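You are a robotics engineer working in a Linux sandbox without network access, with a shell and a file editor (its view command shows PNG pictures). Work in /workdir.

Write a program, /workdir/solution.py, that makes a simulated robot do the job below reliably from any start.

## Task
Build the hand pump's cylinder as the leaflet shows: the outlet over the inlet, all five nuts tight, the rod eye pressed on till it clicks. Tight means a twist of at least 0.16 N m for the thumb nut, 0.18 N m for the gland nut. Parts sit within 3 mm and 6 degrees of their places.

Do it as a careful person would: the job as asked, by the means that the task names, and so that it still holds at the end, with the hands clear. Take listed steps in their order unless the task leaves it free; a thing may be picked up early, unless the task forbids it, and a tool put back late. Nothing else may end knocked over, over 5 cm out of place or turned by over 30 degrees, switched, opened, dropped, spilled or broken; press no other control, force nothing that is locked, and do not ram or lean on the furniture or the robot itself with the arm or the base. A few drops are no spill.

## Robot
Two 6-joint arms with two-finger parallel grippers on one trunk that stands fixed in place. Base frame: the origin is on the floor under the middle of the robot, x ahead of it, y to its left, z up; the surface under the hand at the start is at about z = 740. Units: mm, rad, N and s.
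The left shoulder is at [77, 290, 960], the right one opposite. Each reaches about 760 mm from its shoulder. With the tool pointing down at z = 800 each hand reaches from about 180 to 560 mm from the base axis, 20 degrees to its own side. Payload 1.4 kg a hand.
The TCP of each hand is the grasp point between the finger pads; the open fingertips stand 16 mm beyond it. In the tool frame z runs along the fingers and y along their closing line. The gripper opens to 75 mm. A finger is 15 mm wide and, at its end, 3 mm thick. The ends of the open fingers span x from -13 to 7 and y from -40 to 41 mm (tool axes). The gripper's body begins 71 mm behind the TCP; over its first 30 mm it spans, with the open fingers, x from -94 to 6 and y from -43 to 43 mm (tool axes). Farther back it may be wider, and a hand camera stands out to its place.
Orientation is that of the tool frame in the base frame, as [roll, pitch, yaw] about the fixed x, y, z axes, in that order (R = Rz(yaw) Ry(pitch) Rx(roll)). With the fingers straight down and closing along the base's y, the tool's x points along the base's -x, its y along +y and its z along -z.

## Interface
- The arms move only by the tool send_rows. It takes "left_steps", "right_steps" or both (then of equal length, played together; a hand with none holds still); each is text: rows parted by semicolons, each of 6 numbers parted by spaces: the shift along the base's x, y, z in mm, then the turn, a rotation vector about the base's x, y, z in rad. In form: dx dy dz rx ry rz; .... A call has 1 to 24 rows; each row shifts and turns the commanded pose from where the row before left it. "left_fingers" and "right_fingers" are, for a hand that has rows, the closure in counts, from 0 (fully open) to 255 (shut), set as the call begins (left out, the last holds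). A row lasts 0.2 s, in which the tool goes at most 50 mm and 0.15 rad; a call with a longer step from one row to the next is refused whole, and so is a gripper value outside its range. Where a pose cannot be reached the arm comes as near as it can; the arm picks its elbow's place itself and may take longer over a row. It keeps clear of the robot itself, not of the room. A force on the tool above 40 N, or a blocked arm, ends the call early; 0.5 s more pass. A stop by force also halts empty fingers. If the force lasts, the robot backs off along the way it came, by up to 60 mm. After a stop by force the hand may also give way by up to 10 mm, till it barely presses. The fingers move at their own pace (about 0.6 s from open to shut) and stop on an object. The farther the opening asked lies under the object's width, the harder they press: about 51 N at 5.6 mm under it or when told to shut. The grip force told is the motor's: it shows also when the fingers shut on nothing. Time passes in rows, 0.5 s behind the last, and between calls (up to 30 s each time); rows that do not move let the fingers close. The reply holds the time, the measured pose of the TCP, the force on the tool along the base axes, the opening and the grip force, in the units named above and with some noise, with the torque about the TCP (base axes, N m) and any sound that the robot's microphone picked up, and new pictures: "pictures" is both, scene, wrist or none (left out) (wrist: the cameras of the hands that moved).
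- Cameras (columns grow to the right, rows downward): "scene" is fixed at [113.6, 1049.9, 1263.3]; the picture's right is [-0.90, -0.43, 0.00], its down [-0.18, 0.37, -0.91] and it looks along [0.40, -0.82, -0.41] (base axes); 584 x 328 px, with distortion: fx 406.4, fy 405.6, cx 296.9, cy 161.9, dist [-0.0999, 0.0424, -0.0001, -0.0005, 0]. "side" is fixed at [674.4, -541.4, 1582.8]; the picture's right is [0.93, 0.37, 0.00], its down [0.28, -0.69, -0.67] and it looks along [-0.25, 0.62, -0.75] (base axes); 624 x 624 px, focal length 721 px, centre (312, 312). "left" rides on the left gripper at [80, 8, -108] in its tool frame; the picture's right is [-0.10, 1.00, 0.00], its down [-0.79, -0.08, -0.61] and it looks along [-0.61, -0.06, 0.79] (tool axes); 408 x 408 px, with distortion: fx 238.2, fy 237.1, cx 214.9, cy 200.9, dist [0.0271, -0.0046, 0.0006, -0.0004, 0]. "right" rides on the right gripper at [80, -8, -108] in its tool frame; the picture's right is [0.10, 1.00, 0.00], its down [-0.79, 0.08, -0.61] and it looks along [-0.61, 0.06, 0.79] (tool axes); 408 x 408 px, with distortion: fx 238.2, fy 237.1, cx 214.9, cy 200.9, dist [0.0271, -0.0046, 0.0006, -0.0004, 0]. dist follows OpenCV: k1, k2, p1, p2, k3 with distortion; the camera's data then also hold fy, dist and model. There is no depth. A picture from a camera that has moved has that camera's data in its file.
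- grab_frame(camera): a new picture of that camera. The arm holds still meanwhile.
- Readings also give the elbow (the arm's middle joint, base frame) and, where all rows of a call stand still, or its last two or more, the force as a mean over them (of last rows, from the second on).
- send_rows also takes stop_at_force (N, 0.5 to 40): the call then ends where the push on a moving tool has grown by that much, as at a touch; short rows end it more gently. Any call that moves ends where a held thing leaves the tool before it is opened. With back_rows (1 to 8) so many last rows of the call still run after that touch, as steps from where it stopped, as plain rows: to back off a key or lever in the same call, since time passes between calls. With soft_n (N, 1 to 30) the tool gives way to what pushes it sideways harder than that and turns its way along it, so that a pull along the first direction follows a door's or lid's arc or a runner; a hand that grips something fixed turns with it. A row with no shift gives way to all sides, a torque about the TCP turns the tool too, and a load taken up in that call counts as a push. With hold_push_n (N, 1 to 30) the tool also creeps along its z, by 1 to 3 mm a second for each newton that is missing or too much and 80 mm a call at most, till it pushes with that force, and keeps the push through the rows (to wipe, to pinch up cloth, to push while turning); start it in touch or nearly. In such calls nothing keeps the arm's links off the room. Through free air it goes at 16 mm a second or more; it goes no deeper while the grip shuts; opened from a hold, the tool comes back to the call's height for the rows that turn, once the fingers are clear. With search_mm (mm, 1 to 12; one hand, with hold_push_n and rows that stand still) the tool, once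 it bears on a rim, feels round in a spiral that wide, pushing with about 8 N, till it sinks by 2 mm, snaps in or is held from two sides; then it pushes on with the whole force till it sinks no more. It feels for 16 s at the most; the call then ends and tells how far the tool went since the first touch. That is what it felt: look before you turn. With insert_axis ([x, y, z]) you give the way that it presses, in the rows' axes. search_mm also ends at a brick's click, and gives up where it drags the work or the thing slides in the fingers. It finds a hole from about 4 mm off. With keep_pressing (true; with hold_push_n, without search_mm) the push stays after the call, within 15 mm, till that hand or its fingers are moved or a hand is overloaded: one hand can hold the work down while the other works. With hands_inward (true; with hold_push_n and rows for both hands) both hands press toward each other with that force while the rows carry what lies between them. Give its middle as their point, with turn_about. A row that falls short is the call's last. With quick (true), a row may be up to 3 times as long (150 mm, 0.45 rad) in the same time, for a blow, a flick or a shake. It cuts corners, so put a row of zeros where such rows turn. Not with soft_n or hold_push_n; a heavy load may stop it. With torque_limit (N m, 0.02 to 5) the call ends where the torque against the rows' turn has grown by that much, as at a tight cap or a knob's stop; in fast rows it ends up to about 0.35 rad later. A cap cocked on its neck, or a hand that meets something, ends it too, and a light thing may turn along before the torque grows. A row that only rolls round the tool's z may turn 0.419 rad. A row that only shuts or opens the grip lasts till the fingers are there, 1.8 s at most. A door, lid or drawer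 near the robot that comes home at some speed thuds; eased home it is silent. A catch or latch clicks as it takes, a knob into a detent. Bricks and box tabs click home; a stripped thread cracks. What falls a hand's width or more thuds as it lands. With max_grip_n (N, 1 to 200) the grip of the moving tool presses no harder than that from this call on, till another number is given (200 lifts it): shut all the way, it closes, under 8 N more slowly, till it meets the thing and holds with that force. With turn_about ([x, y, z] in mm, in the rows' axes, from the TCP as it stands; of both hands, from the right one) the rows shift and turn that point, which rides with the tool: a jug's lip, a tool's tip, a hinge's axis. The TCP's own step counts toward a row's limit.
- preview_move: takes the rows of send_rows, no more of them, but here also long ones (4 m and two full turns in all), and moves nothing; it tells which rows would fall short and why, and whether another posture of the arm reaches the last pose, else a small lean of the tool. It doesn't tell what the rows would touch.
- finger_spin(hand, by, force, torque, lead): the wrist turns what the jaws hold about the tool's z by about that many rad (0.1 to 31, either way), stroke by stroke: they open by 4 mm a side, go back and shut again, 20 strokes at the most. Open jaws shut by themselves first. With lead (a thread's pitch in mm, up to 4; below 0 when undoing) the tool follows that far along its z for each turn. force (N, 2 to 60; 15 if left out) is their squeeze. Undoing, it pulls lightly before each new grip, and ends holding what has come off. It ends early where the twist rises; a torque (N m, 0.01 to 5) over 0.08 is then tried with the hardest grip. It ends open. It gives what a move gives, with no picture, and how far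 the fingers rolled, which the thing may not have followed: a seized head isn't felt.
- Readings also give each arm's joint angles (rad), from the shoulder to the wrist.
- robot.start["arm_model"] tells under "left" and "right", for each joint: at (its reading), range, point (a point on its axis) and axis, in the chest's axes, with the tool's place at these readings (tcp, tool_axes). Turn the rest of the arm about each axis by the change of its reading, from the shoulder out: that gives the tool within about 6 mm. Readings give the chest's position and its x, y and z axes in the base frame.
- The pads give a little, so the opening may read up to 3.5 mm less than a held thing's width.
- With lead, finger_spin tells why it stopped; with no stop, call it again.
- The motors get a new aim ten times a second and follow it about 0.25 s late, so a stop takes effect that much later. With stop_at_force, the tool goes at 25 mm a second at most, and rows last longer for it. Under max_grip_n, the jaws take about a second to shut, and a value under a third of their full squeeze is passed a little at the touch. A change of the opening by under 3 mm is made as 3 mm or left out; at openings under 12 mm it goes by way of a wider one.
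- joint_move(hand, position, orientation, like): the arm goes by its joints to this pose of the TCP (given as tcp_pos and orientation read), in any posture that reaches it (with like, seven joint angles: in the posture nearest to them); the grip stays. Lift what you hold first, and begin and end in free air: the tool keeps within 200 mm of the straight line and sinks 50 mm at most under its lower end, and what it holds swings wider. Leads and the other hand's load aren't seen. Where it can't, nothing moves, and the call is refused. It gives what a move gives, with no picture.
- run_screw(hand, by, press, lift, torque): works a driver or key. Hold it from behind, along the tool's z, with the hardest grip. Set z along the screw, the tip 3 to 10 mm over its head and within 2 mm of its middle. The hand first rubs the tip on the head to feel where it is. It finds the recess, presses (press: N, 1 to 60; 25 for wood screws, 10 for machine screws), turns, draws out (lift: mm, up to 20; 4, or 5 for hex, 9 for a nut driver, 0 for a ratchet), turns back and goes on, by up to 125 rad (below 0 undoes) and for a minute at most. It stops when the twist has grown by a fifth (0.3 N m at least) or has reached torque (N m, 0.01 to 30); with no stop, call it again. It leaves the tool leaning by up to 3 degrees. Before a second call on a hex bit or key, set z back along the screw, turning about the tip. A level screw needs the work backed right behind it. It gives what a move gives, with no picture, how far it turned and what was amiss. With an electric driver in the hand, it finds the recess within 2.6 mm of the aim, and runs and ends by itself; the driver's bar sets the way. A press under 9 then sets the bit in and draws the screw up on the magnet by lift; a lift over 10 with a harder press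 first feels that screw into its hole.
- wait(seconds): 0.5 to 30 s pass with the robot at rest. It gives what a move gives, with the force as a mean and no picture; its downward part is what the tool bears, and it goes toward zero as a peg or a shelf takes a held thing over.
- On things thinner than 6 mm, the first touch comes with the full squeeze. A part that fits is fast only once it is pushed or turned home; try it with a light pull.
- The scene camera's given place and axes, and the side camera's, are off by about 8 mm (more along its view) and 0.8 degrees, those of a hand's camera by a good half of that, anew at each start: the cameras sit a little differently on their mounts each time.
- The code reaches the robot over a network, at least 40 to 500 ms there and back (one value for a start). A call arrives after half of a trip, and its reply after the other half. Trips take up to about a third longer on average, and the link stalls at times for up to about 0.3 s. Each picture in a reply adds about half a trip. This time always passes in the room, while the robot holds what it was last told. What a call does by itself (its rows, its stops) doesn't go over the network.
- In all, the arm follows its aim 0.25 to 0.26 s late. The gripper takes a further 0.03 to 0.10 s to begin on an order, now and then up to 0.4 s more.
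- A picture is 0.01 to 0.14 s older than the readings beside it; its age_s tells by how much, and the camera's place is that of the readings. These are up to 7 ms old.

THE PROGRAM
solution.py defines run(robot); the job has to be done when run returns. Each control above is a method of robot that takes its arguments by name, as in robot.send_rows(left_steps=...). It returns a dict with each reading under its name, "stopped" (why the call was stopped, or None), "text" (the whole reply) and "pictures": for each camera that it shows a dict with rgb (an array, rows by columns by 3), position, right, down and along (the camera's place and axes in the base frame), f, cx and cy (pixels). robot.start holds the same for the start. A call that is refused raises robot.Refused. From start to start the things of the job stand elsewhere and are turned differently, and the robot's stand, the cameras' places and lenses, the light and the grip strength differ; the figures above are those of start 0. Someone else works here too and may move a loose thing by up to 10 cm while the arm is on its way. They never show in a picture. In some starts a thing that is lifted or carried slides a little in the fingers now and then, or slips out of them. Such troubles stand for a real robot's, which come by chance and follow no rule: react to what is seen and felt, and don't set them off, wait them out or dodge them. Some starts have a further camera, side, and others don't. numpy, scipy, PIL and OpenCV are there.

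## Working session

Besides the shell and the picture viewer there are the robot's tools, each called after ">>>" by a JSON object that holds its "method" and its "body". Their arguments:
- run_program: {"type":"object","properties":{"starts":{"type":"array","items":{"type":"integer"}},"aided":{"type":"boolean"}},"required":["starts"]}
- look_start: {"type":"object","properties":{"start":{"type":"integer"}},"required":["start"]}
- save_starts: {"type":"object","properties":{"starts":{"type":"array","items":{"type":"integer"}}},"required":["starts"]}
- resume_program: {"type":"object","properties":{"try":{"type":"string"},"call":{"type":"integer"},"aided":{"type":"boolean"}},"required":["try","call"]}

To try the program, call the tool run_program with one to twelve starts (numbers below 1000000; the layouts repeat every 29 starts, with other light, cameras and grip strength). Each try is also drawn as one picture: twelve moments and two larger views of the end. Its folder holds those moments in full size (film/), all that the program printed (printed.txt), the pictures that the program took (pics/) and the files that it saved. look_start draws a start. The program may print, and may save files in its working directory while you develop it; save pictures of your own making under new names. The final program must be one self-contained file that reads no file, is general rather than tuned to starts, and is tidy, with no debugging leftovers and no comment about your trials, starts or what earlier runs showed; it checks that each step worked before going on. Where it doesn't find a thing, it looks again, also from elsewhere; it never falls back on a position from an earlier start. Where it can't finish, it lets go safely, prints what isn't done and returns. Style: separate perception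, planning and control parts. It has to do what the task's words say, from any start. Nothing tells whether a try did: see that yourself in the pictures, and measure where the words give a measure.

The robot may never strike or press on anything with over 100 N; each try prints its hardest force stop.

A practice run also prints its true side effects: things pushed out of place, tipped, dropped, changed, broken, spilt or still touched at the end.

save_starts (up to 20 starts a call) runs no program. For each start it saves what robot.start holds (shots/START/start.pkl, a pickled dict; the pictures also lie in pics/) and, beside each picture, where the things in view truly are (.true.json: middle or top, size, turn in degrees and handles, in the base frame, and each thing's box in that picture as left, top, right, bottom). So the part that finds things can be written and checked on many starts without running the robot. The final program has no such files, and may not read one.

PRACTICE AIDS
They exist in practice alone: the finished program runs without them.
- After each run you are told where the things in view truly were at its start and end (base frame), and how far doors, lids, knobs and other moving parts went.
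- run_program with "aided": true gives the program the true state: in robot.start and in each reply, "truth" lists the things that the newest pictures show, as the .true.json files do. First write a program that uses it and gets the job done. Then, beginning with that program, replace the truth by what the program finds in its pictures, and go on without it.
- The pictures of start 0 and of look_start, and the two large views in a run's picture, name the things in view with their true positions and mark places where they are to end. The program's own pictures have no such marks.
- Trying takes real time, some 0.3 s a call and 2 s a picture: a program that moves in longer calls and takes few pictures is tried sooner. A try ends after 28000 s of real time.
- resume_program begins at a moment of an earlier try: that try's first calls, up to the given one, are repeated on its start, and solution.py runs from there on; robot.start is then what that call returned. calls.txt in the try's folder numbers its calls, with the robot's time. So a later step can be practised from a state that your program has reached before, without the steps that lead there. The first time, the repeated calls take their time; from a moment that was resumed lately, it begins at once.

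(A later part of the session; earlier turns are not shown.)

```bash
cd /workdir; cat src/a_geometry.py src/b_models.py
```

```text
"""Builds the hand pump's cylinder from its loose parts.

Sections: geometry and kinematics; models of the parts and the hand; perception
(one filter for the arms' errors and the parts' poses, and the search for parts);
planning (clearance, paths, grasps); control (soft-joint motion); the task's steps.
Units are mm, rad, N and s, and poses are 4 x 4 matrices in the base frame.
"""
import itertools
from collections import namedtuple
from functools import lru_cache

import cv2
import numpy as np
from scipy import ndimage
from scipy.optimize import least_squares
from scipy.sparse.csgraph import shortest_path
from scipy.spatial import ConvexHull, KDTree
from scipy.spatial.transform import Rotation

# ======================================================================================
# Geometry and kinematics
# ======================================================================================

EX, EY, EZ = np.eye(3)
TABLE, CELL = 740.0, 2.0
GRID = np.stack(np.meshgrid(np.arange(130, 900, CELL), np.arange(-600, 760, CELL), TABLE, indexing="ij"), -1)[:, :, 0]
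SIDE, OTHER = {"left": 1, "right": -1}, {"left": "right", "right": "left"}
JOINT_LOW = np.array([-2.583, -1.536, 0.035, -1.536, 0.035, -2.059]) + 0.105
JOINT_HIGH = np.array([3.019, 2.059, 3.054, 1.536, 3.107, 2.059]) - 0.105
FINGERS_DOWN = np.diag([-1.0, 1.0, -1.0])
UPPER_ARM, FOREARM, WRIST_DROP = 264.0, np.array([245.0, 0.0, 60.0]), 74.0
WRIST_TO_TCP = np.array([-44.0, 0.0, -166.3])


def log(*a):  #DBG
    print(*[np.round(x, 2) if isinstance(x, (float, np.ndarray, np.floating)) else x for x in a])  #DBG
#DBG
#DBG
def norm(v):
    return np.linalg.norm(v, axis=-1)


def unit(v):
    return v / (norm(v)[..., None] + 1e-12)


def skew(v):
    return np.cross(np.eye(3), np.asarray(v, float)[..., None, :])


def turn(vector):
    """Rotation matrices for rotation vectors."""
    angle = norm(vector)[..., None, None] + 1e-12
    k = skew(vector) / angle
    return np.eye(3) + np.sin(angle) * k + (1 - np.cos(angle)) * k @ k


def about(axis, angle):
    return turn(np.asarray(angle, float)[..., None] * axis)


def turn_vector(R):
    return Rotation.from_matrix(R).as_rotvec()


def turn_between(a, b):
    """The shortest rotation that takes direction a to direction b."""
    axis = np.cross(a, b)
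    return turn(unit(axis + 1e-9 * EX) * np.arctan2(norm(axis), a @ b))


def wrap(angle, period=2 * np.pi):
    return (angle + period / 2) % period - period / 2


def pose(p=(0, 0, 0), R=np.eye(3)):
    p = np.asarray(p, float)
    T = np.zeros(np.broadcast_shapes(p.shape[:-1], R.shape[:-2]) + (4, 4))
    T[..., :3, :3], T[..., :3, 3], T[..., 3, 3] = R, p, 1
    return T


def origin(T):
    return T[..., :3, 3]


def axes(T):
    return T[..., :3, :3]


def yaw_of(T):
    return np.arctan2(T[..., 1, 0], T[..., 0, 0])


def tilt_of(T):
    return np.arccos(np.clip(T[..., 2, 2], -1, 1))


def inverse(T):
    R = np.swapaxes(axes(T), -1, -2)
    return pose(-(R @ origin(T)[..., None])[..., 0], R)


def apply(T, points):
    """Points (n x 3, or one) carried by a pose or by each of a stack of poses."""
    points = np.asarray(points, float)
    if points.ndim == 1:
        return axes(T) @ points + origin(T)
    return points @ np.swapaxes(axes(T), -1, -2) + origin(T)[..., None, :]


def shifted(T, shift):
    return pose(origin(T) + shift, axes(T))


def nudged(T, motion):
    """The pose shifted by motion[:3] and turned about its own origin by motion[3:]."""
    return pose(origin(T) + motion[..., :3], turn(motion[..., 3:]) @ axes(T))


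def motion_between(A, B):
    return np.r_[origin(B) - origin(A), turn_vector(axes(B) @ axes(A).T)]


def lever(offset):
    """Carries a small motion from one point to the point at this offset from it."""
    L = np.eye(6)
    L[:3, 3:] = -skew(offset)
    return L


def cell_of(points):
    """The cells of the table's grid under these points."""
    index = np.round((np.asarray(points)[..., :2] - GRID[0, 0, :2]) / CELL).astype(int)
    return tuple(np.moveaxis(np.clip(index, 0, np.array(GRID.shape[:2]) - 1), -1, 0))


def arm_base(hand):
    return np.array([60.0, 300.0 * SIDE[hand], 960.0])


def heading(hand, point):
    offset = np.asarray(point)[..., :2] - arm_base(hand)[:2]
    return np.arctan2(offset[..., 1], offset[..., 0])


def reach_of(hand, point):
    return norm(np.asarray(point)[..., :2] - arm_base(hand)[:2])


def tool_axes(yaw, pitch=0.0, roll=0.0):
    """Fingers down, then leaning toward the direction yaw by pitch, the camera behind."""
    return about(EZ, yaw) @ about(EY, -np.asarray(pitch)) @ about(EZ, roll) @ FINGERS_DOWN


def chain(hand, q):
    """A point on each joint's axis, each axis, and the tool's pose."""
    s, q = SIDE[hand], np.moveaxis(np.asarray(q, float), -1, 0)
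    R1 = about(EZ, -s * q[0])
    R2 = R1 @ about(EY, q[1])
    R3 = R2 @ about(EY, q[2] - np.pi / 2)
    R4 = R3 @ about(EY, q[3] - np.pi / 2)
    R5 = R4 @ about(EX, s * (q[4] - np.pi / 2))
    R6 = R5 @ about(EZ, s * q[5])
    shoulder = arm_base(hand) + 20 * R1[..., 0]
    elbow = shoulder + UPPER_ARM * R2[..., 2]
    fore = elbow + R3 @ FOREARM
    wrist = fore - WRIST_DROP * R4[..., 2]
    points = np.stack([shoulder - 20 * R1[..., 0], shoulder, elbow, fore, wrist, wrist], -2)
    spins = np.stack([-s * R1[..., 2], R1[..., 1], R1[..., 1], R1[..., 1],
                      s * R4[..., 0], s * R5[..., 2]], -2)
    return points, spins, pose(wrist + R6 @ WRIST_TO_TCP, R6 @ FINGERS_DOWN)


def forward(hand, q):
    return chain(hand, q)[2]


def jacobian(hand, q):
    points, spins, T = chain(hand, q)
    return np.vstack([np.cross(spins, origin(T) - points).T, spins.T])


def joints_for(hand, T):
    """Joint angles for tool poses; NaN where the arm is too short."""
    s, R = SIDE[hand], axes(T) @ FINGERS_DOWN
    wrist = origin(T) - R @ WRIST_TO_TCP - arm_base(hand)
    yaw = np.arctan2(wrist[..., 1], wrist[..., 0])
    M = about(EZ, -yaw) @ R
    lean = np.arcsin(np.clip(-M[..., 1, 2], -1, 1))
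    pitch = np.arctan2(M[..., 0, 2], M[..., 2, 2])
    roll = np.arctan2(M[..., 1, 0], M[..., 1, 1])
    r = norm(wrist[..., :2]) - 20 + WRIST_DROP * np.sin(pitch)
    z = wrist[..., 2] + WRIST_DROP * np.cos(pitch)
    fore = norm(FOREARM)
    cosine = (r * r + z * z - UPPER_ARM ** 2 - fore ** 2) / (2 * UPPER_ARM * fore)
    bend = np.arccos(np.where(abs(cosine) < 1, cosine, np.nan))
    q2 = np.arctan2(r, z) - np.arctan2(fore * np.sin(bend), UPPER_ARM + fore * cosine)
    q3 = bend + np.arctan2(FOREARM[2], FOREARM[0])
    return np.stack([-s * yaw, q2, q3, pitch - q2 - q3 + np.pi, s * lean + np.pi / 2, s * roll], -1)


def joint_room(q):
    """Distance to the nearest joint limit or to the stretched elbow; negative if beyond."""
    room = np.minimum(q - JOINT_LOW, JOINT_HIGH - q).min(-1)
    return np.nan_to_num(np.minimum(room, q[..., 2] - 0.45), nan=-1.0)


def gravity_torque(hand, q):
    """What the links' weight puts on each joint, in N m."""
    points, spins, T = chain(hand, q)
    p = np.moveaxis(points, -2, 0)
    masses = [(1.47, (p[1] + p[2]) / 2), (0.98, (p[2] + p[3]) / 2), (0.47, 0.3 * p[3] + 0.7 * p[4]),
              (0.4, p[4] + 20 * T[..., :3, 2]), (0.7, p[4] + 80 * T[..., :3, 2])]
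    torque = np.zeros(np.shape(q))
    for link, (mass, centre) in enumerate(masses):
        moment = np.cross(centre[..., None, :] - points, -9.81e-3 * mass * EZ)
        torque += (moment * spins).sum(-1) * (np.arange(6) <= link + 1)
    return torque


# ======================================================================================
# Models of the parts and of the hand
# ======================================================================================


def along_segment(a, b, step):
    """Evenly spread points on a segment, and its direction at each."""
    a, b = np.asarray(a, float), np.asarray(b, float)
    count = max(1, int(round(norm(b - a) / step)))
    return a + (np.arange(count)[:, None] + 0.5) / count * (b - a), np.tile(unit(b - a), (count, 1))


def joined(pieces):
    """One array of points and one of directions out of several such pairs."""
    pieces = list(pieces) + [(np.zeros((0, 3)), np.zeros((0, 3)))]
    return np.vstack([p[0] for p in pieces]), np.vstack([p[1] for p in pieces])


class Tube:
    """A cylinder, bored or solid, round the z axis of its frame."""

    def __init__(self, radius, low, high, bore=0.0, frame=pose(), opaque=True, rims=(True, True)):
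        self.radius, self.low, self.high, self.bore = radius, low, high, bore
        self.frame, self.into, self.opaque, self.rims = frame, inverse(frame), opaque, rims

    def edges(self, eye, step):
        """Points and directions of the outline that an eye at this place sees."""
        eye, pieces = apply(self.into, eye), []

        def rim(radius, z, whole):
            count = max(10, int(2 * np.pi * radius / step))
            angle = (np.arange(count) + 0.5) * 2 * np.pi / count
            out = np.c_[np.cos(angle), np.sin(angle), 0 * angle]
            out = out if whole else out[out @ eye > radius]
            pieces.append((radius * out + z * EZ, np.cross(EZ, out)))

        ends = (self.low, eye[2] < self.low), (self.high, eye[2] > self.high)
        for shown, (z, facing) in zip(self.rims, ends):
            if shown:
                rim(self.radius, z, facing or not self.opaque)
                if self.bore and facing:
                    rim(self.bore, z, True)
        if norm(eye[:2]) > 1.05 * self.radius and self.high > self.low:
            for sign in (1, -1):
                angle = np.arctan2(eye[1], eye[0]) + sign * np.arccos(self.radius / norm(eye[:2]))
                foot = self.radius * np.array([np.cos(angle), np.sin(angle), 0])
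                pieces.append(along_segment(foot + self.low * EZ, foot + self.high * EZ, step))
        points, directions = joined(pieces)
        return apply(self.frame, points), directions @ axes(self.frame).T

    def hides(self, points, eye, grow):
        """Which points this shape, grown by some mm, hides from the eye."""
        if not self.opaque or self.bore > 15 or self.high == self.low:
            return np.zeros(len(points), bool)
        p = apply(self.into, points)
        d = apply(self.into, eye) - p + 1e-9
        a = (d[:, :2] ** 2).sum(1)
        b = (p[:, :2] * d[:, :2]).sum(1) / a
        spread = b * b - ((p[:, :2] ** 2).sum(1) - (self.radius + grow) ** 2) / a
        half = np.sqrt(np.maximum(spread, 0))
        ends = (np.array([[self.low - grow], [self.high + grow]]) - p[:, 2]) / d[:, 2]
        enter = np.maximum(np.maximum(-b - half, ends.min(0)), 0)
        return (spread > 0) & (enter < np.minimum(np.minimum(half - b, ends.max(0)), 1))

    def distance(self, points):
        p = apply(self.into, points)
        r = norm(p[:, :2])
        across = np.maximum(r - self.radius, self.bore - r) if self.bore > 15 else r - self.radius
        d = np.stack([across, np.maximum(self.low - p[:, 2], p[:, 2] - self.high)], -1)
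        return norm(np.maximum(d, 0)) + np.minimum(d.max(-1), 0)

    def surface(self, step):
        count = max(6, int(2 * np.pi * self.radius / step))
        angle, z = np.meshgrid(np.arange(count) * 2 * np.pi / count,
                               np.linspace(self.low, self.high, 2 + int((self.high - self.low) / step)))
        points = np.stack([self.radius * np.cos(angle), self.radius * np.sin(angle), z], -1)
        return apply(self.frame, points.reshape(-1, 3))


class Ball:
    opaque = True

    def __init__(self, radius):
        self.radius, self.centre = radius, radius * EZ

    def edges(self, eye, step):
        sight, ratio = unit(eye - self.centre), min(self.radius / norm(eye - self.centre), 1)
        count = max(10, int(2 * np.pi * self.radius / step))
        out = about(sight, np.arange(count) * 2 * np.pi / count) @ unit(np.cross(sight, [0.3, 0.1, 0.01]))
        points = self.centre + self.radius * (ratio * sight + np.sqrt(1 - ratio ** 2) * out)
        return points, np.cross(sight, out)

    def hides(self, points, eye, grow):
        d = eye - points
        t = np.clip(((self.centre - points) * d).sum(1) / (d * d).sum(1), 0, 1)
        return norm(points + d * t[:, None] - self.centre) < self.radius + grow

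    def distance(self, points):
        return norm(points - self.centre) - self.radius

    def surface(self, step):
        ways = np.array([v for v in itertools.product((-1.0, 0.0, 1.0), repeat=3) if any(v)])
        return self.centre + self.radius * unit(ways)


class Solid:
    """A convex solid, given by its corners."""

    opaque = True

    def __init__(self, corners):
        self.corners = np.array(corners, float)
        self.planes = np.unique(ConvexHull(self.corners).equations.round(6), axis=0)
        on = abs(self.corners @ self.planes[:, :3].T + self.planes[:, 3]) < 1e-2
        self.ridges = [(i, j, on[i] & on[j]) for i, j in itertools.combinations(range(len(on)), 2)
                       if (on[i] & on[j]).sum() > 1]

    def edges(self, eye, step):
        facing = self.planes @ np.r_[eye, 1] > 0
        return joined(along_segment(self.corners[i], self.corners[j], step)
                      for i, j, faces in self.ridges if facing[faces].any())

    def hides(self, points, eye, grow):
        height = points @ self.planes[:, :3].T + self.planes[:, 3] - grow
        rate = (eye - points) @ self.planes[:, :3].T + 1e-9
        t = -height / rate
        return np.where(rate < 0, t, 0).max(1, initial=0) < np.where(rate > 0, t, 1).min(1, initial=1)

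    def distance(self, points):
        return (points @ self.planes[:, :3].T + self.planes[:, 3]).max(1)

    def surface(self, step):
        ridges = joined(along_segment(self.corners[i], self.corners[j], step) for i, j, _ in self.ridges)
        return np.vstack([self.corners, ridges[0]])


def block(xs, ys, zs):
    return Solid(list(itertools.product(xs, ys, zs)))


def ring(radius, z, place=(0, 0, 0)):
    """The rim of a hole in a flat face."""
    return Tube(radius, z, z, frame=pose(place), opaque=False, rims=(False, True))


def pipe(height):
    return Tube(5.6, 45, 70, frame=pose(height * EZ, about(EY, np.pi / 2)), rims=(False, True))


# Each part's frame lies in the middle of its underside, with z up as it is built in.
# The pipes of the foot and of the head point along x.
ROD_PLACES = np.array([[34.0, 34, 0], [-34, 34, 0], [-34, -34, 0], [34, -34, 0]])
PLATE_TOP, BOSS_TOP, ROD_TOP, PISTON_TOP, BOARD_TOP = 22.9, 44.0, 168.0, 206.5, 12.0
EYE_RING = pose(23.6 * EZ, about(EX, np.pi / 2))
SHAPES = {
    "foot": [block((-44.5, 44.5), (-44.5, 44.5), (0.5, PLATE_TOP)), Tube(22.5, PLATE_TOP, 42.5), pipe(13.0),
             Tube(20.9, 42.5, BOSS_TOP, 10.0, rims=(False, True))]
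    + [Tube(2.8, PLATE_TOP, ROD_TOP, frame=pose(place)) for place in ROD_PLACES],
    "ball": [Ball(9.2)],
    "barrel seal": [Tube(28.4, 0, 4, 23.0)],
    "barrel": [Tube(26.7, 0, 115, 23.0, opaque=False)],
    "piston": [Tube(22.4, 0, 15), Tube(4.7, 15, 163)],
    "disc": [Tube(19.0, 0, 4, 5.5)],
    "head": [block((-45, 45), (-45, 45), (5, 18.8)), Tube(9.8, 18.8, 35, 5.6), pipe(11.8)]
    + [ring(4.0, 18.8, place) for place in ROD_PLACES],
    "thumb nut": [Tube(11.1, 4, 14, 2.9), Tube(6.5, 0, 4, 2.9, rims=(True, False))],
    "gland seal": [Tube(9.8, 0, 5, 5.6)],
    "gland nut": [Tube(14.4, 0, 17, 5.2), ring(10.0, 0)],
    "buffer": [Tube(11.8, 0, 10, 5.2)],
    "eye": [Tube(9.0, 0, 14.3), Tube(8.1, -4.4, 4.4, 3.8, frame=EYE_RING), ring(5.0, 0)],
    "lump": [Tube(16.0, 0, 18)],  # stands in for a small part that is taken anyhow
    "board": [block((-115, 115), (-95, 95), (0, BOARD_TOP))],
}
PARTS = ["foot", "head", "piston", "barrel", "ball", "barrel seal", "disc", "gland seal", "gland nut", "buffer",
         "eye"] + 4 * ["thumb nut"]
LARGE, SEALS = PARTS[:4], ("barrel seal", "disc", "gland seal")
TWO_WAY = SEALS + ("barrel", "buffer")  # alike at both ends
KEYED, DROPPED = ("foot", "head"), ("ball", "barrel seal")  # not round; out of the hand's reach between the rods
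# The angles between a part's axis and the vertical at which it rests on a flat top.
RESTS = {"barrel": (0, 90), "piston": (0, 97), "buffer": (0, 90), "thumb nut": (0, 90, 180),
         "gland nut": (0, 90, 180), "eye": (0, 90)}
# The least and the most of a part's two tints and of its brightness against its surroundings.
COLOURS = {"ball": ((0, 0, -0.7), (0.15, 0.3, 0.1)), "barrel seal": ((0.7, 0, -0.4), (1.3, 0.35, 0.7)),
           "disc": ((-0.8, -0.9, -0.3), (-0.3, -0.4, 0.7)), "gland seal": ((-1.1, 0.3, -0.7), (-0.25, 0.8, 0.3)),
           "buffer": ((-0.1, -0.1, -2.2), (0.15, 0.2, -0.8)), "thumb nut": ((0.15, 0.65, -1), (0.5, 1.7, 0.7)),
           "gland nut": ((0, -0.05, -0.8), (0.2, 0.5, 0.5)), "eye": ((0.2, 0.9, -0.2), (0.4, 2.2, 0.6)),
           "barrel": ((-0.1, -0.05, -0.3), (-0.02, 0.08, 0.05))}
# The heights of a part's underside over the foot's: where it is clear above the pump, where it meets an
# opening or a rod's end, where it is let go and where it then rests. Then the hardest push that it gets,
# and the price of holding it at a slant.
Seat = namedtuple("Seat", "above entries release rest push slant")
SEATS = {
    "ball": Seat(185, (), 92, 23, 0, 10),
    "barrel seal": Seat(185, (), 100, 42, 0, 8),
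    "barrel": Seat(185, (), 27, 27, 28, 2),
    "piston": Seat(185, (142,), 44, 44, 20, 2),
    "disc": Seat(222, (PISTON_TOP,), 185, 60, 6, 5),
    "head": Seat(222, (PISTON_TOP, ROD_TOP - 5), 137, 137, 20, 4),
    "thumb nut": Seat(184, (ROD_TOP,), 162, 162, 3, 5),
    "gland seal": Seat(222, (PISTON_TOP,), 176, 175, 22, 6),
    "gland nut": Seat(222, (193,), 169, 169, 16, 5),
    "buffer": Seat(222, (PISTON_TOP,), 182, 182, 25, 6),
    "eye": Seat(222, (PISTON_TOP,), 193, 193, 32, 8),
}
LEAFLET_WIDTH, LEAFLET_SECTION = 420.0, ((-6, 0), (92, 270), (200, 0))
SURFACE = {kind: np.vstack([shape.surface(7.0) for shape in shapes]) for kind, shapes in SHAPES.items()}
MIDDLE = {kind: EZ * points[:, 2].max() / 2 for kind, points in SURFACE.items()}

# A finger's section at each level z of the tool frame: x of its back and front, and its thickness.
FINGER = np.array([[16.0, -6, 5, 2.7], [2, -18.6, 5, 5.2], [-11, -30, 5, 7.6],
                   [-40, -58, 5.3, 19.5], [-55, -88, 6, 24]])
# The line of a finger that its own camera sees against the background; y counts from the pad.
FINGER_LINE = np.array([[-47.0, 2.0, -29.6], [-18.6, 0.15, 1.9], [-5.6, 0.1, 15.8], [4.3, 0.15, 16.1],
                        [4.95, 2.7, 16.5], [5.1, 7.6, -11.3], [5.3, 22.3, -47.2]])
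FINGER_SOLIDS = [Solid([(x, y, z) for z, back, front, thick in FINGER[i:i + 2]
                        for x in (back, front) for y in (0, thick)]) for i in range(len(FINGER) - 1)]
PALM = block((-94, 7), (-70, 70), (-110, -55))
MOUNTS = {"left": pose([79.3, 7.8, -108.1], turn(np.array([-0.4965, -0.5472, 1.6017]))),
          "right": pose([79.3, -9.0, -108.0], turn(np.array([-0.5336, -0.4836, 1.4156])))}


@lru_cache(maxsize=None)
def hand_spheres(hand, width):
    """The hand as spheres in the tool frame: rows of x, y, z and radius."""
    rows = []
    for z in np.r_[16:-12:-4.0, -15:-56:-5.0]:
        back, front, thick = (np.interp(-z, -FINGER[:, 0], FINGER[:, k]) for k in (1, 2, 3))
        xs, ys = np.linspace(back, front, int((front - back) / 5) + 2), np.linspace(0, thick, int(thick / 4.5) + 2)
        rows += [(x, side * (width / 2 + y), z, 0) for x in xs for y in ys for side in (1, -1)
                 if x in (back, front) or y in (0, thick)]
    half = max(46, width / 2 + 25)
    rows += [(x, y, z, 6) for x in np.linspace(-88, 0, 11) for y in np.linspace(6 - half, half - 6, 11)
             for z in (-62, -76, -90) if z == -62 or x in (-88, 0) or abs(y) > half - 7]
    rows += [(-45, 0, z, 34) for z in (-105, -130, -155, -180)]
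    rows += [(x, 8 * SIDE[hand], -122, 9) for x in range(0, 70, 12)] + [(83, 8 * SIDE[hand], -116, 17)]
    return np.array(rows, float)


class FingerPair:
    """Both fingers at some opening, as the hand's own camera sees them."""

    def __init__(self, width):
        self.width = width

    def edges(self, eye, step):
        lines = [(FINGER_LINE + EY * self.width / 2) * [1, side, 1] for side in (1, -1)]
        return joined(along_segment(a, b, step / 3 if norm(b - a) < 13 else step)
                      for line in lines for a, b in zip(line, line[1:]))

    def hides(self, points, eye, grow):
        hidden = PALM.hides(points, eye, grow)
        for side, solid in itertools.product((1, -1), FINGER_SOLIDS):
            mirror, gap = np.array([1, side, 1]), EY * self.width / 2
            hidden |= solid.hides(points * mirror - gap, eye * mirror - gap, grow)
        return hidden
```

```bash
cd /workdir; cat src/h_task.py
```

```text
# ======================================================================================
# Control: fitting a part and turning a nut
# ======================================================================================


class Fitting:
    """Brings the part that the main hand holds over the pump down into its place."""

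    def __init__(self, hands, thing, goal):
        self.hands, self.world, self.arm, self.thing = hands, hands.world, hands.arms[MAIN], thing
        self.foot, self.seat = self.world.the("foot"), SEATS[thing.kind]
        self.place = goal  # in the foot's frame

    def pose_at(self, z):
        """The part's pose in the foot's frame; one that goes on the piston's rod follows that rod."""
        point = origin(self.place) * [1, 1, 0] + z * EZ
        if self.seat.above > PISTON_TOP and (self.thing.kind != "head" or z > 185):
            rod = self.world.the("piston").local
            point = apply(rod, (min(z, PISTON_TOP) - rod[2, 3]) * EZ) * [1, 1, 0] + z * EZ
        return pose(point, axes(self.place))

    def tool(self, z):
        return self.foot.local @ self.pose_at(z) @ inverse(self.thing.local)

    def height(self):
        return (inverse(self.foot.local) @ self.world.pose_of(self.thing))[2, 3]

    def touching(self, motion, *arguments, **options):
        """Makes a motion in which the part may bear on the pump, and looks at where both then are."""
        self.world.loosen(self.thing, 0.15, 0.005, 0.005)
        self.world.loosen(self.foot, [0.1, 0.1, 0], 0, 0.001)
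        if self.seat.above > PISTON_TOP:
            self.world.loosen(self.world.the("piston"), 0.0, 0.003)
        stopped = motion(*arguments, look=True, **options)
        T = inverse(self.foot.local) @ self.world.pose_of(self.thing)  #DBG
        log("    ", motion.__name__, origin(T), np.degrees(T[:2, 2]).round(1), self.arm.reply[MAIN + "_force"], stopped or "")
        self.hands.check_hold(self.arm, self.thing)

    def wander(self, radius, force=1.5):
        """Slides the part round in a spiral on what it rests on."""
        angle, reach = self.hands.planner.random.uniform(0, 7) + np.arange(22.0), np.r_[np.linspace(0.5, radius, 21), 0]
        poses = shifted(self.tool(self.height() - 1.5), reach[:, None] * (about(EZ, angle) @ EX))
        self.touching(self.arm.drive, self.arm.reachable(poses), free=False, force=force)

    def enter(self, entry):
        """Gets the part started on a rod's end or in an opening: aims just above it, then tries and feels round."""
        arm, bias, tries = self.arm, np.zeros(3), 0
        for attempt in range(10):
            arm.poise(shifted(self.tool(entry + 12), bias), shifted(self.tool(entry), bias))
            arm.line(shifted(self.tool(entry + 1.5), bias), 5.0, look=True)
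            self.hands.check_hold(arm, self.thing)
            miss = origin(self.world.pose_of(self.thing)) - origin(self.foot.local @ self.pose_at(entry + 1.5))
            log("    miss", miss)
            if norm(miss[:2]) < 0.7 + 0.15 * attempt:
                self.touching(arm.line, shifted(self.tool(entry - 3.5), bias), 3.0, free=False)
                if self.height() > entry - 2:
                    self.touching(arm.press, [self.tool(entry - 3)] * 6, -min(self.seat.push, 4 + 3 * tries, 12) * EZ, 1.0)
                for radius in (1.6, 2.4 + 0.4 * tries):
                    if self.height() > entry - 2:
                        self.wander(radius)
                if self.height() < entry - 2:
                    return
                tries += 1
            else:
                bias -= np.clip(miss, -2, 2) / (1.5 + attempt / 2)
            arm.line(self.tool(entry + 12), 6.0, free=False)
        raise Mishap(f"the {self.thing.kind} does not go on")

    def push(self, goal):
        """Pushes the part down to a height, harder while it stays behind; gives whether it got there."""
        force, step, stalls = 0.0, 8.0, 0
        for _ in range(30):
            z = self.height()
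            if z < goal + 0.8 or stalls > 1:
                break
            to = max(z - step, goal - 1)
            self.touching(self.arm.press, [self.tool(level) for level in np.r_[np.linspace(z, to, 5), to]], -force * EZ, 1.0)
            gone = z - self.height()
            log("       force", force)
            stalls += force == self.seat.push and gone < 0.5
            force = np.clip(force + np.clip(0.5 * (self.height() - to) + 3 * (gone < 1), -5, 6), 0, self.seat.push)
            step = np.clip(2 * gone, 2, 20)
        return self.height() < goal + 2.5

    def release(self):
        """Lets go, and draws the hand up clear of the pump."""
        arm, thing, z = self.arm, self.thing, self.height()
        falls = self.seat.rest < z - 5
        if thing.kind not in DROPPED:
            arm.line(arm.tool(), free=False)
        arm.set_grip(GRIPS[thing.kind].width + 7)
        self.world.place(thing, self.pose_at(self.seat.rest if falls else z), [0.4, 0.4, 1.5], 0.006, 0.02, self.foot)
        tips = apply(arm.tool(), 16 * EZ)[2] - TABLE
        arm.rise(max(self.seat.above, z + 2 * MIDDLE[thing.kind][2] + 14) - tips, 8.0, look=True, free=False)
        fit = arm.fits.get(thing)  #DBG
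        log("  released", fit and (fit.quality.round(2), fit.surprise.round(1), fit.count), origin(thing.local))

    def lower(self, z, tolerance, attempts):
        """Comes down to a height without touching anything, well centred."""
        self.arm.line(self.tool(z + 16), 8.0, look=True)
        self.hands.descend(self.arm, lambda: self.tool(z), 16, tolerance, attempts, look=True, slack=2.0)
        self.hands.check_hold(self.arm, self.thing)

    def seat_barrel(self):
        """The barrel takes its seal down over the foot's boss."""
        for _ in range(4):
            self.lower(BOSS_TOP + 8, 0.8, 4)
            if self.push(self.seat.release):
                return
            self.wander(2.5, 6.0)
            if self.push(self.seat.release):
                return
        raise Mishap("the barrel does not go down")

    def insert(self):
        seat, kind = self.seat, self.thing.kind
        if kind in DROPPED:
            self.lower(self.place[2, 3], 0.7 if kind == "ball" else 0.35, 8)
        elif kind == "barrel":
            self.seat_barrel()
        else:
            for entry in seat.entries:
                self.arm.line(self.tool(entry + 12), 8.0, free=False)
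                self.enter(entry)
            if kind == "eye":
                self.push(seat.release - 5)
                log("  heard", self.arm.heard[-60:])
            elif not self.push(seat.release) and not (kind in ("gland seal", "buffer") and self.height() < 190):
                raise Mishap(f"the {kind} does not go down")

    def run(self):
        try:
            self.insert()
        except Mishap:
            self.arm.rise(max(5.0, TABLE + self.seat.above + origin(inverse(self.thing.local))[2] - self.arm.tool()[2, 3]),
                          8.0, free=False)
            raise
        self.release()


class Spanner:
    """Turns a nut that sits on its thread with the main hand's fingers, stroke by stroke."""

    def __init__(self, hands, nut):
        self.hands, self.world, self.arm, self.nut = hands, hands.world, hands.arms[MAIN], nut
        self.grip, self.opening = GRIPS[nut.kind], GRIPS[nut.kind].width + 9
        yaws, best = heading(MAIN, self.world.middle_of(nut)) + np.radians(np.arange(-130, 131, 5.0)), (0,)
        for self.pitch in np.radians([0, 10, 20]):
            q = hands.planner.joints(MAIN, self.tool(yaws))
            able = joint_room(q) > 0.04
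            able[able] = hands.planner.clearance(MAIN, q[able], self.opening, [nut]) > 3
            stretch = yaws[largest_patch(able)]
            if len(stretch) > best[0] + 3:
                best = len(stretch), self.pitch, stretch[-1], stretch[0]
        if best[0] < 8:
            raise Mishap(f"no room to turn the {nut.kind}")
        _, self.pitch, self.first, self.last = best
        log("  spanner", self.pitch, self.first - self.last)

    def tool(self, yaw, rise=0.0):
        point = apply(self.world.pose_of(self.nut), self.grip.point) + np.asarray(rise)[..., None] * EZ
        return pose(point, tool_axes(yaw, self.pitch)) @ pose([0.5, 0, self.grip.depth - 17])

    def yaw(self):
        closing = self.arm.tool()[:3, 1]
        middle = (self.first + self.last) / 2
        return middle + wrap(np.arctan2(closing[1], closing[0]) - np.pi / 2 - middle)

    def swing(self, to, step, opening, lead=0.0, force=0.0, **options):
        """Sets the fingers, then rolls the hand round the nut; it sinks by the lead for each turn."""
        arm, start = self.arm, self.yaw()
        turned = (to - start) * np.r_[np.linspace(0, 1, 2 + int(abs(to - start) / step))[1:], 1]
        commands = arm.led(arm.reachable(self.tool(start + turned, lead * turned / (2 * np.pi))))[0]
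        commands -= force * jacobian(MAIN, commands[-1])[2] / 1000 / STIFFNESS
        return arm.send(np.vstack([joints_for(MAIN, arm.aim), commands]), opening, quick=step > 0.14, **options)

    def __enter__(self):
        self.hands.travel(MAIN, self.tool(self.first, 45), opening=self.opening, look=True)
        self.hands.descend(self.arm, lambda: self.tool(self.first), 25, 1.0)
        return self

    def __exit__(self, *error):
        self.arm.set_grip(self.opening)
        self.world.loosen(self.world.the("foot"), [0.5, 0.5, 0], 0, 0.02)
        self.arm.rise(45, 8.0, look=True, free=False)

    def run_down(self, seated):
        """Spins the nut with a light grip until it is about at its seat and sinks no further."""
        heights = []
        for stroke in range(26):
            started = stroke > 1 and heights[-1] < heights[0] - 0.8
            self.world.loosen(self.nut, [0, 0, 0.6])
            self.swing(self.last, 0.4, 0, 1.0, 0 if started else 2.5 + stroke / 3, look=True,
                       max_grip_n=12 if self.nut.kind == "thumb nut" else 22)
            heights.append(self.nut.local[2, 3])
            log("    stroke", heights[-1], self.arm.width, self.arm.lag[5] * 1e3, self.arm.reply[MAIN + "_force"])
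            if not self.hands.holds(self.arm, self.nut.kind):
                raise Mishap(f"the {self.nut.kind} is not between the fingers")
            if stroke > 2 and heights[-1] < seated + 2 and heights[-1] > heights[-3] - 0.7:
                return
            self.swing(self.first, 0.4, self.opening)
        raise Mishap(f"the {self.nut.kind} does not run down")

    def tighten(self, twist):
        """Turns with the hardest grip until the nut has twice withstood the twist, with some to spare."""
        arm, held = self.arm, 0
        for _ in range(16):
            arm.set_grip(0, 200)
            start = self.yaw()  #DBG
            stopped = self.swing(max(self.last, self.yaw() - 1.6), 0.08, None, 1.0, 10.0, torque_limit=twist + 0.07)
            slipping = 0 if stopped else (abs(arm.lag[5]) - abs(arm.lead[:, 5]).mean()) * STIFFNESS[5]
            log("    tighten", start - self.yaw(), slipping, stopped)
            held = held + 1 if "torque" in (stopped or "") or slipping > twist + 0.02 else 0
            if held == 2:
                return
            self.world.loosen(self.world.the("foot"), [0.3, 0.3, 0], 0, 0.02)
            self.swing(self.first, 0.4, self.opening, look=True)
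        raise Mishap(f"the {self.nut.kind} does not get tight")


# ======================================================================================
# The task
# ======================================================================================

TWIST = {"thumb nut": 0.16, "gland nut": 0.18}  # N m
NUT_SEATS = {"thumb nut": 156.5, "gland nut": 164.5}


class Builder(Hands):
    """Follows the leaflet, step by step; a step that goes wrong is tried again after a fresh look."""

    def __init__(self, robot):
        super().__init__(robot)
        self.fitted, self.site_limit = {}, 3.0

    def empty_hands(self):
        for hand, arm in self.arms.items():
            for thing in self.world.held_by(hand):
                self.check_hold(arm, thing)
                self.put(thing, self.planner.refuges(thing, hand))

    def tidy(self):
        """Puts down what is still held, and finds again what is no longer where it was."""
        world = self.world
        self.empty_hands()
        if not world.every("foot"):
            self.search()
        if not world.every("foot"):
            raise Mishap("the foot was not found")
        if world.the("foot").misses > 1:
            self.find_foot()
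        for thing in world.loose():
            if thing.misses > 1:
                log("  gone", thing.kind)
                self.last_seen = world.middle_of(thing)
                world.remove(thing)
        if self.last_seen is not None:
            near, self.last_seen = self.last_seen, None
            self.search(near)

    def attempt(self, step, *arguments):
        for _ in range(9):
            try:
                self.tidy()
                self.place_foot()
                return step(*arguments)
            except Mishap as mishap:
                print(f"{mishap}.")
        raise Mishap("a step failed too often")

    def place_foot(self):
        """Draws the foot to where the main hand reaches over it, after clearing its way."""
        planner, foot, arm = self.planner, self.world.the("foot"), self.arms[MAIN]
        for _ in range(12):
            if planner.site_cost(origin(foot.local)) <= self.site_limit:
                return
            in_the_way = planner.choose_site()
            log("site", planner.site, [thing.kind for thing in in_the_way])
            if in_the_way:
                self.move(in_the_way[0])
            elif planner.site is None:
                self.site_limit = planner.site_cost(origin(foot.local)) + 8
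            else:
                grasp = planner.towing_grasp()
                self.close_on(foot, grasp)
                start, way = arm.tool(), (planner.site - origin(foot.local)) * [1, 1, 0]
                arm.rise(3, 3.0, free=False, force=-3.0)
                aim = way + 3 * EZ
                for _ in range(3):
                    arm.line(shifted(start, aim), 7.0, free=False, force=-3.0)
                    short = (origin(start) + way - origin(arm.tool())) * [1, 1, 0]
                    log("  tow", motion_between(shifted(start, way), arm.tool()), arm.reply[MAIN + "_force"], arm.width)
                    if norm(short) < 6 or not self.holds(arm, "foot"):
                        break
                    aim = aim + short * min(1, 25 / norm(short))
                arm.press([shifted(start, way - short)] * 7, np.zeros(3), 1.0)
                foot.local = shifted(foot.local, (origin(arm.tool()) - origin(start)) * [1, 1, 0])
                self.world.loosen(foot, [8, 8, 0], 0, 0.2)
                self.site_limit, planner.site = planner.site_cost(planner.site) + 8, None
                arm.set_grip(grasp.opening)
                arm.rise(grasp.rise + 15, 8.0, free=False)
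                self.find_foot()

    def fetch(self, kind, place):
        """Gets a part of this kind into the main hand, held so that it can go to its place."""
        world = self.world
        for _ in range(8):
            if not any(thing.kind == kind for thing in world.loose()):
                self.search()
            things = [thing for thing in world.loose() if thing.kind == kind]
            if not things:
                raise Mishap(f"no {kind} was found")
            thing = min(things, key=lambda thing: reach_of(MAIN, origin(thing.local)) + 200 * tilt_of(thing.local))
            if self.move(thing, self.planner.seat_goals(kind, place)):
                return thing
        raise Mishap(f"the {kind} could not be brought to the pump")

    def sits(self, thing):
        """Whether the hand's camera shows a part in its place, at once or from other sides."""
        arm, eyes, point = self.arms[MAIN], [], self.world.middle_of(thing)
        while not arm.sees(thing) and len(eyes) < 3:
            eyes.append(origin(self.world.camera_of(arm.view)))
            self.view_from(*self.planner.viewpoint(point, eyes, [MAIN], self.lowest()))
            fit = arm.fits.get(thing)  #DBG
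            log("  sits", fit and (fit.quality.round(2), fit.surprise.round(1), fit.count), origin(thing.local))
        return arm.sees(thing)

    def install(self, kind, number=None):
        world, place = self.world, np.zeros(3) if number is None else ROD_PLACES[number]
        thing = self.fetch(kind, place)
        if kind == "ball":
            R = tool_axes(0, 0.1).T
            thing.local = pose(apply(thing.local, MIDDLE[kind]) - R @ MIDDLE[kind], R)
        into_foot = inverse(world.the("foot").local)
        goal = self.carry(thing, self.planner.seat_goals(kind, place))
        Fitting(self, thing, into_foot @ goal.pose).run()
        if not self.sits(thing):
            print(f"The {kind} could not be seen in its place.")
        self.fitted[kind, number] = thing

    def run_down(self, kind, number=None):
        with Spanner(self, self.fitted[kind, number]) as spanner:
            spanner.run_down(NUT_SEATS[kind])

    def tighten(self, kind, number=None):
        with Spanner(self, self.fitted[kind, number]) as spanner:
            spanner.tighten(TWIST[kind])

    def steps(self):
        """The leaflet's steps: what each does, the method that does it, and its arguments."""
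        crosswise = (0, 2, 1, 3)
        steps = [("fit", self.install, (kind,)) for kind in ("ball", "barrel seal", "barrel", "piston", "disc", "head")]
        for number in crosswise:
            steps += [("fit", self.install, ("thumb nut", number)), ("run down", self.run_down, ("thumb nut", number))]
        steps += [("tighten", self.tighten, ("thumb nut", number)) for number in crosswise]
        steps += [("fit", self.install, ("gland seal",)), ("fit", self.install, ("gland nut",)),
                  ("run down", self.run_down, ("gland nut",)), ("tighten", self.tighten, ("gland nut",))]
        return steps + [("fit", self.install, (kind,)) for kind in ("buffer", "eye")]

    def withdraw(self):
        """Leaves the hands empty and clear of the work."""
        for action, arguments in [(self.empty_hands, ())] + [(self.park, (hand,)) for hand in SIDE]:
            try:
                action(*arguments)
            except Mishap as mishap:
                print(f"{mishap}.")


def run(robot):
    builder = Builder(robot)
    steps = builder.steps()
    try:
        builder.survey()
        while steps:
            builder.attempt(steps[0][1], *steps[0][2])
            steps.pop(0)
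    except (Mishap, robot.Refused) as problem:
        print(f"Stopped: {problem}.")
    builder.withdraw()
    print("Not done: " + ", ".join(f"{verb} {arguments[0]}" for verb, _, arguments in steps) if steps else "The cylinder is built.")
```

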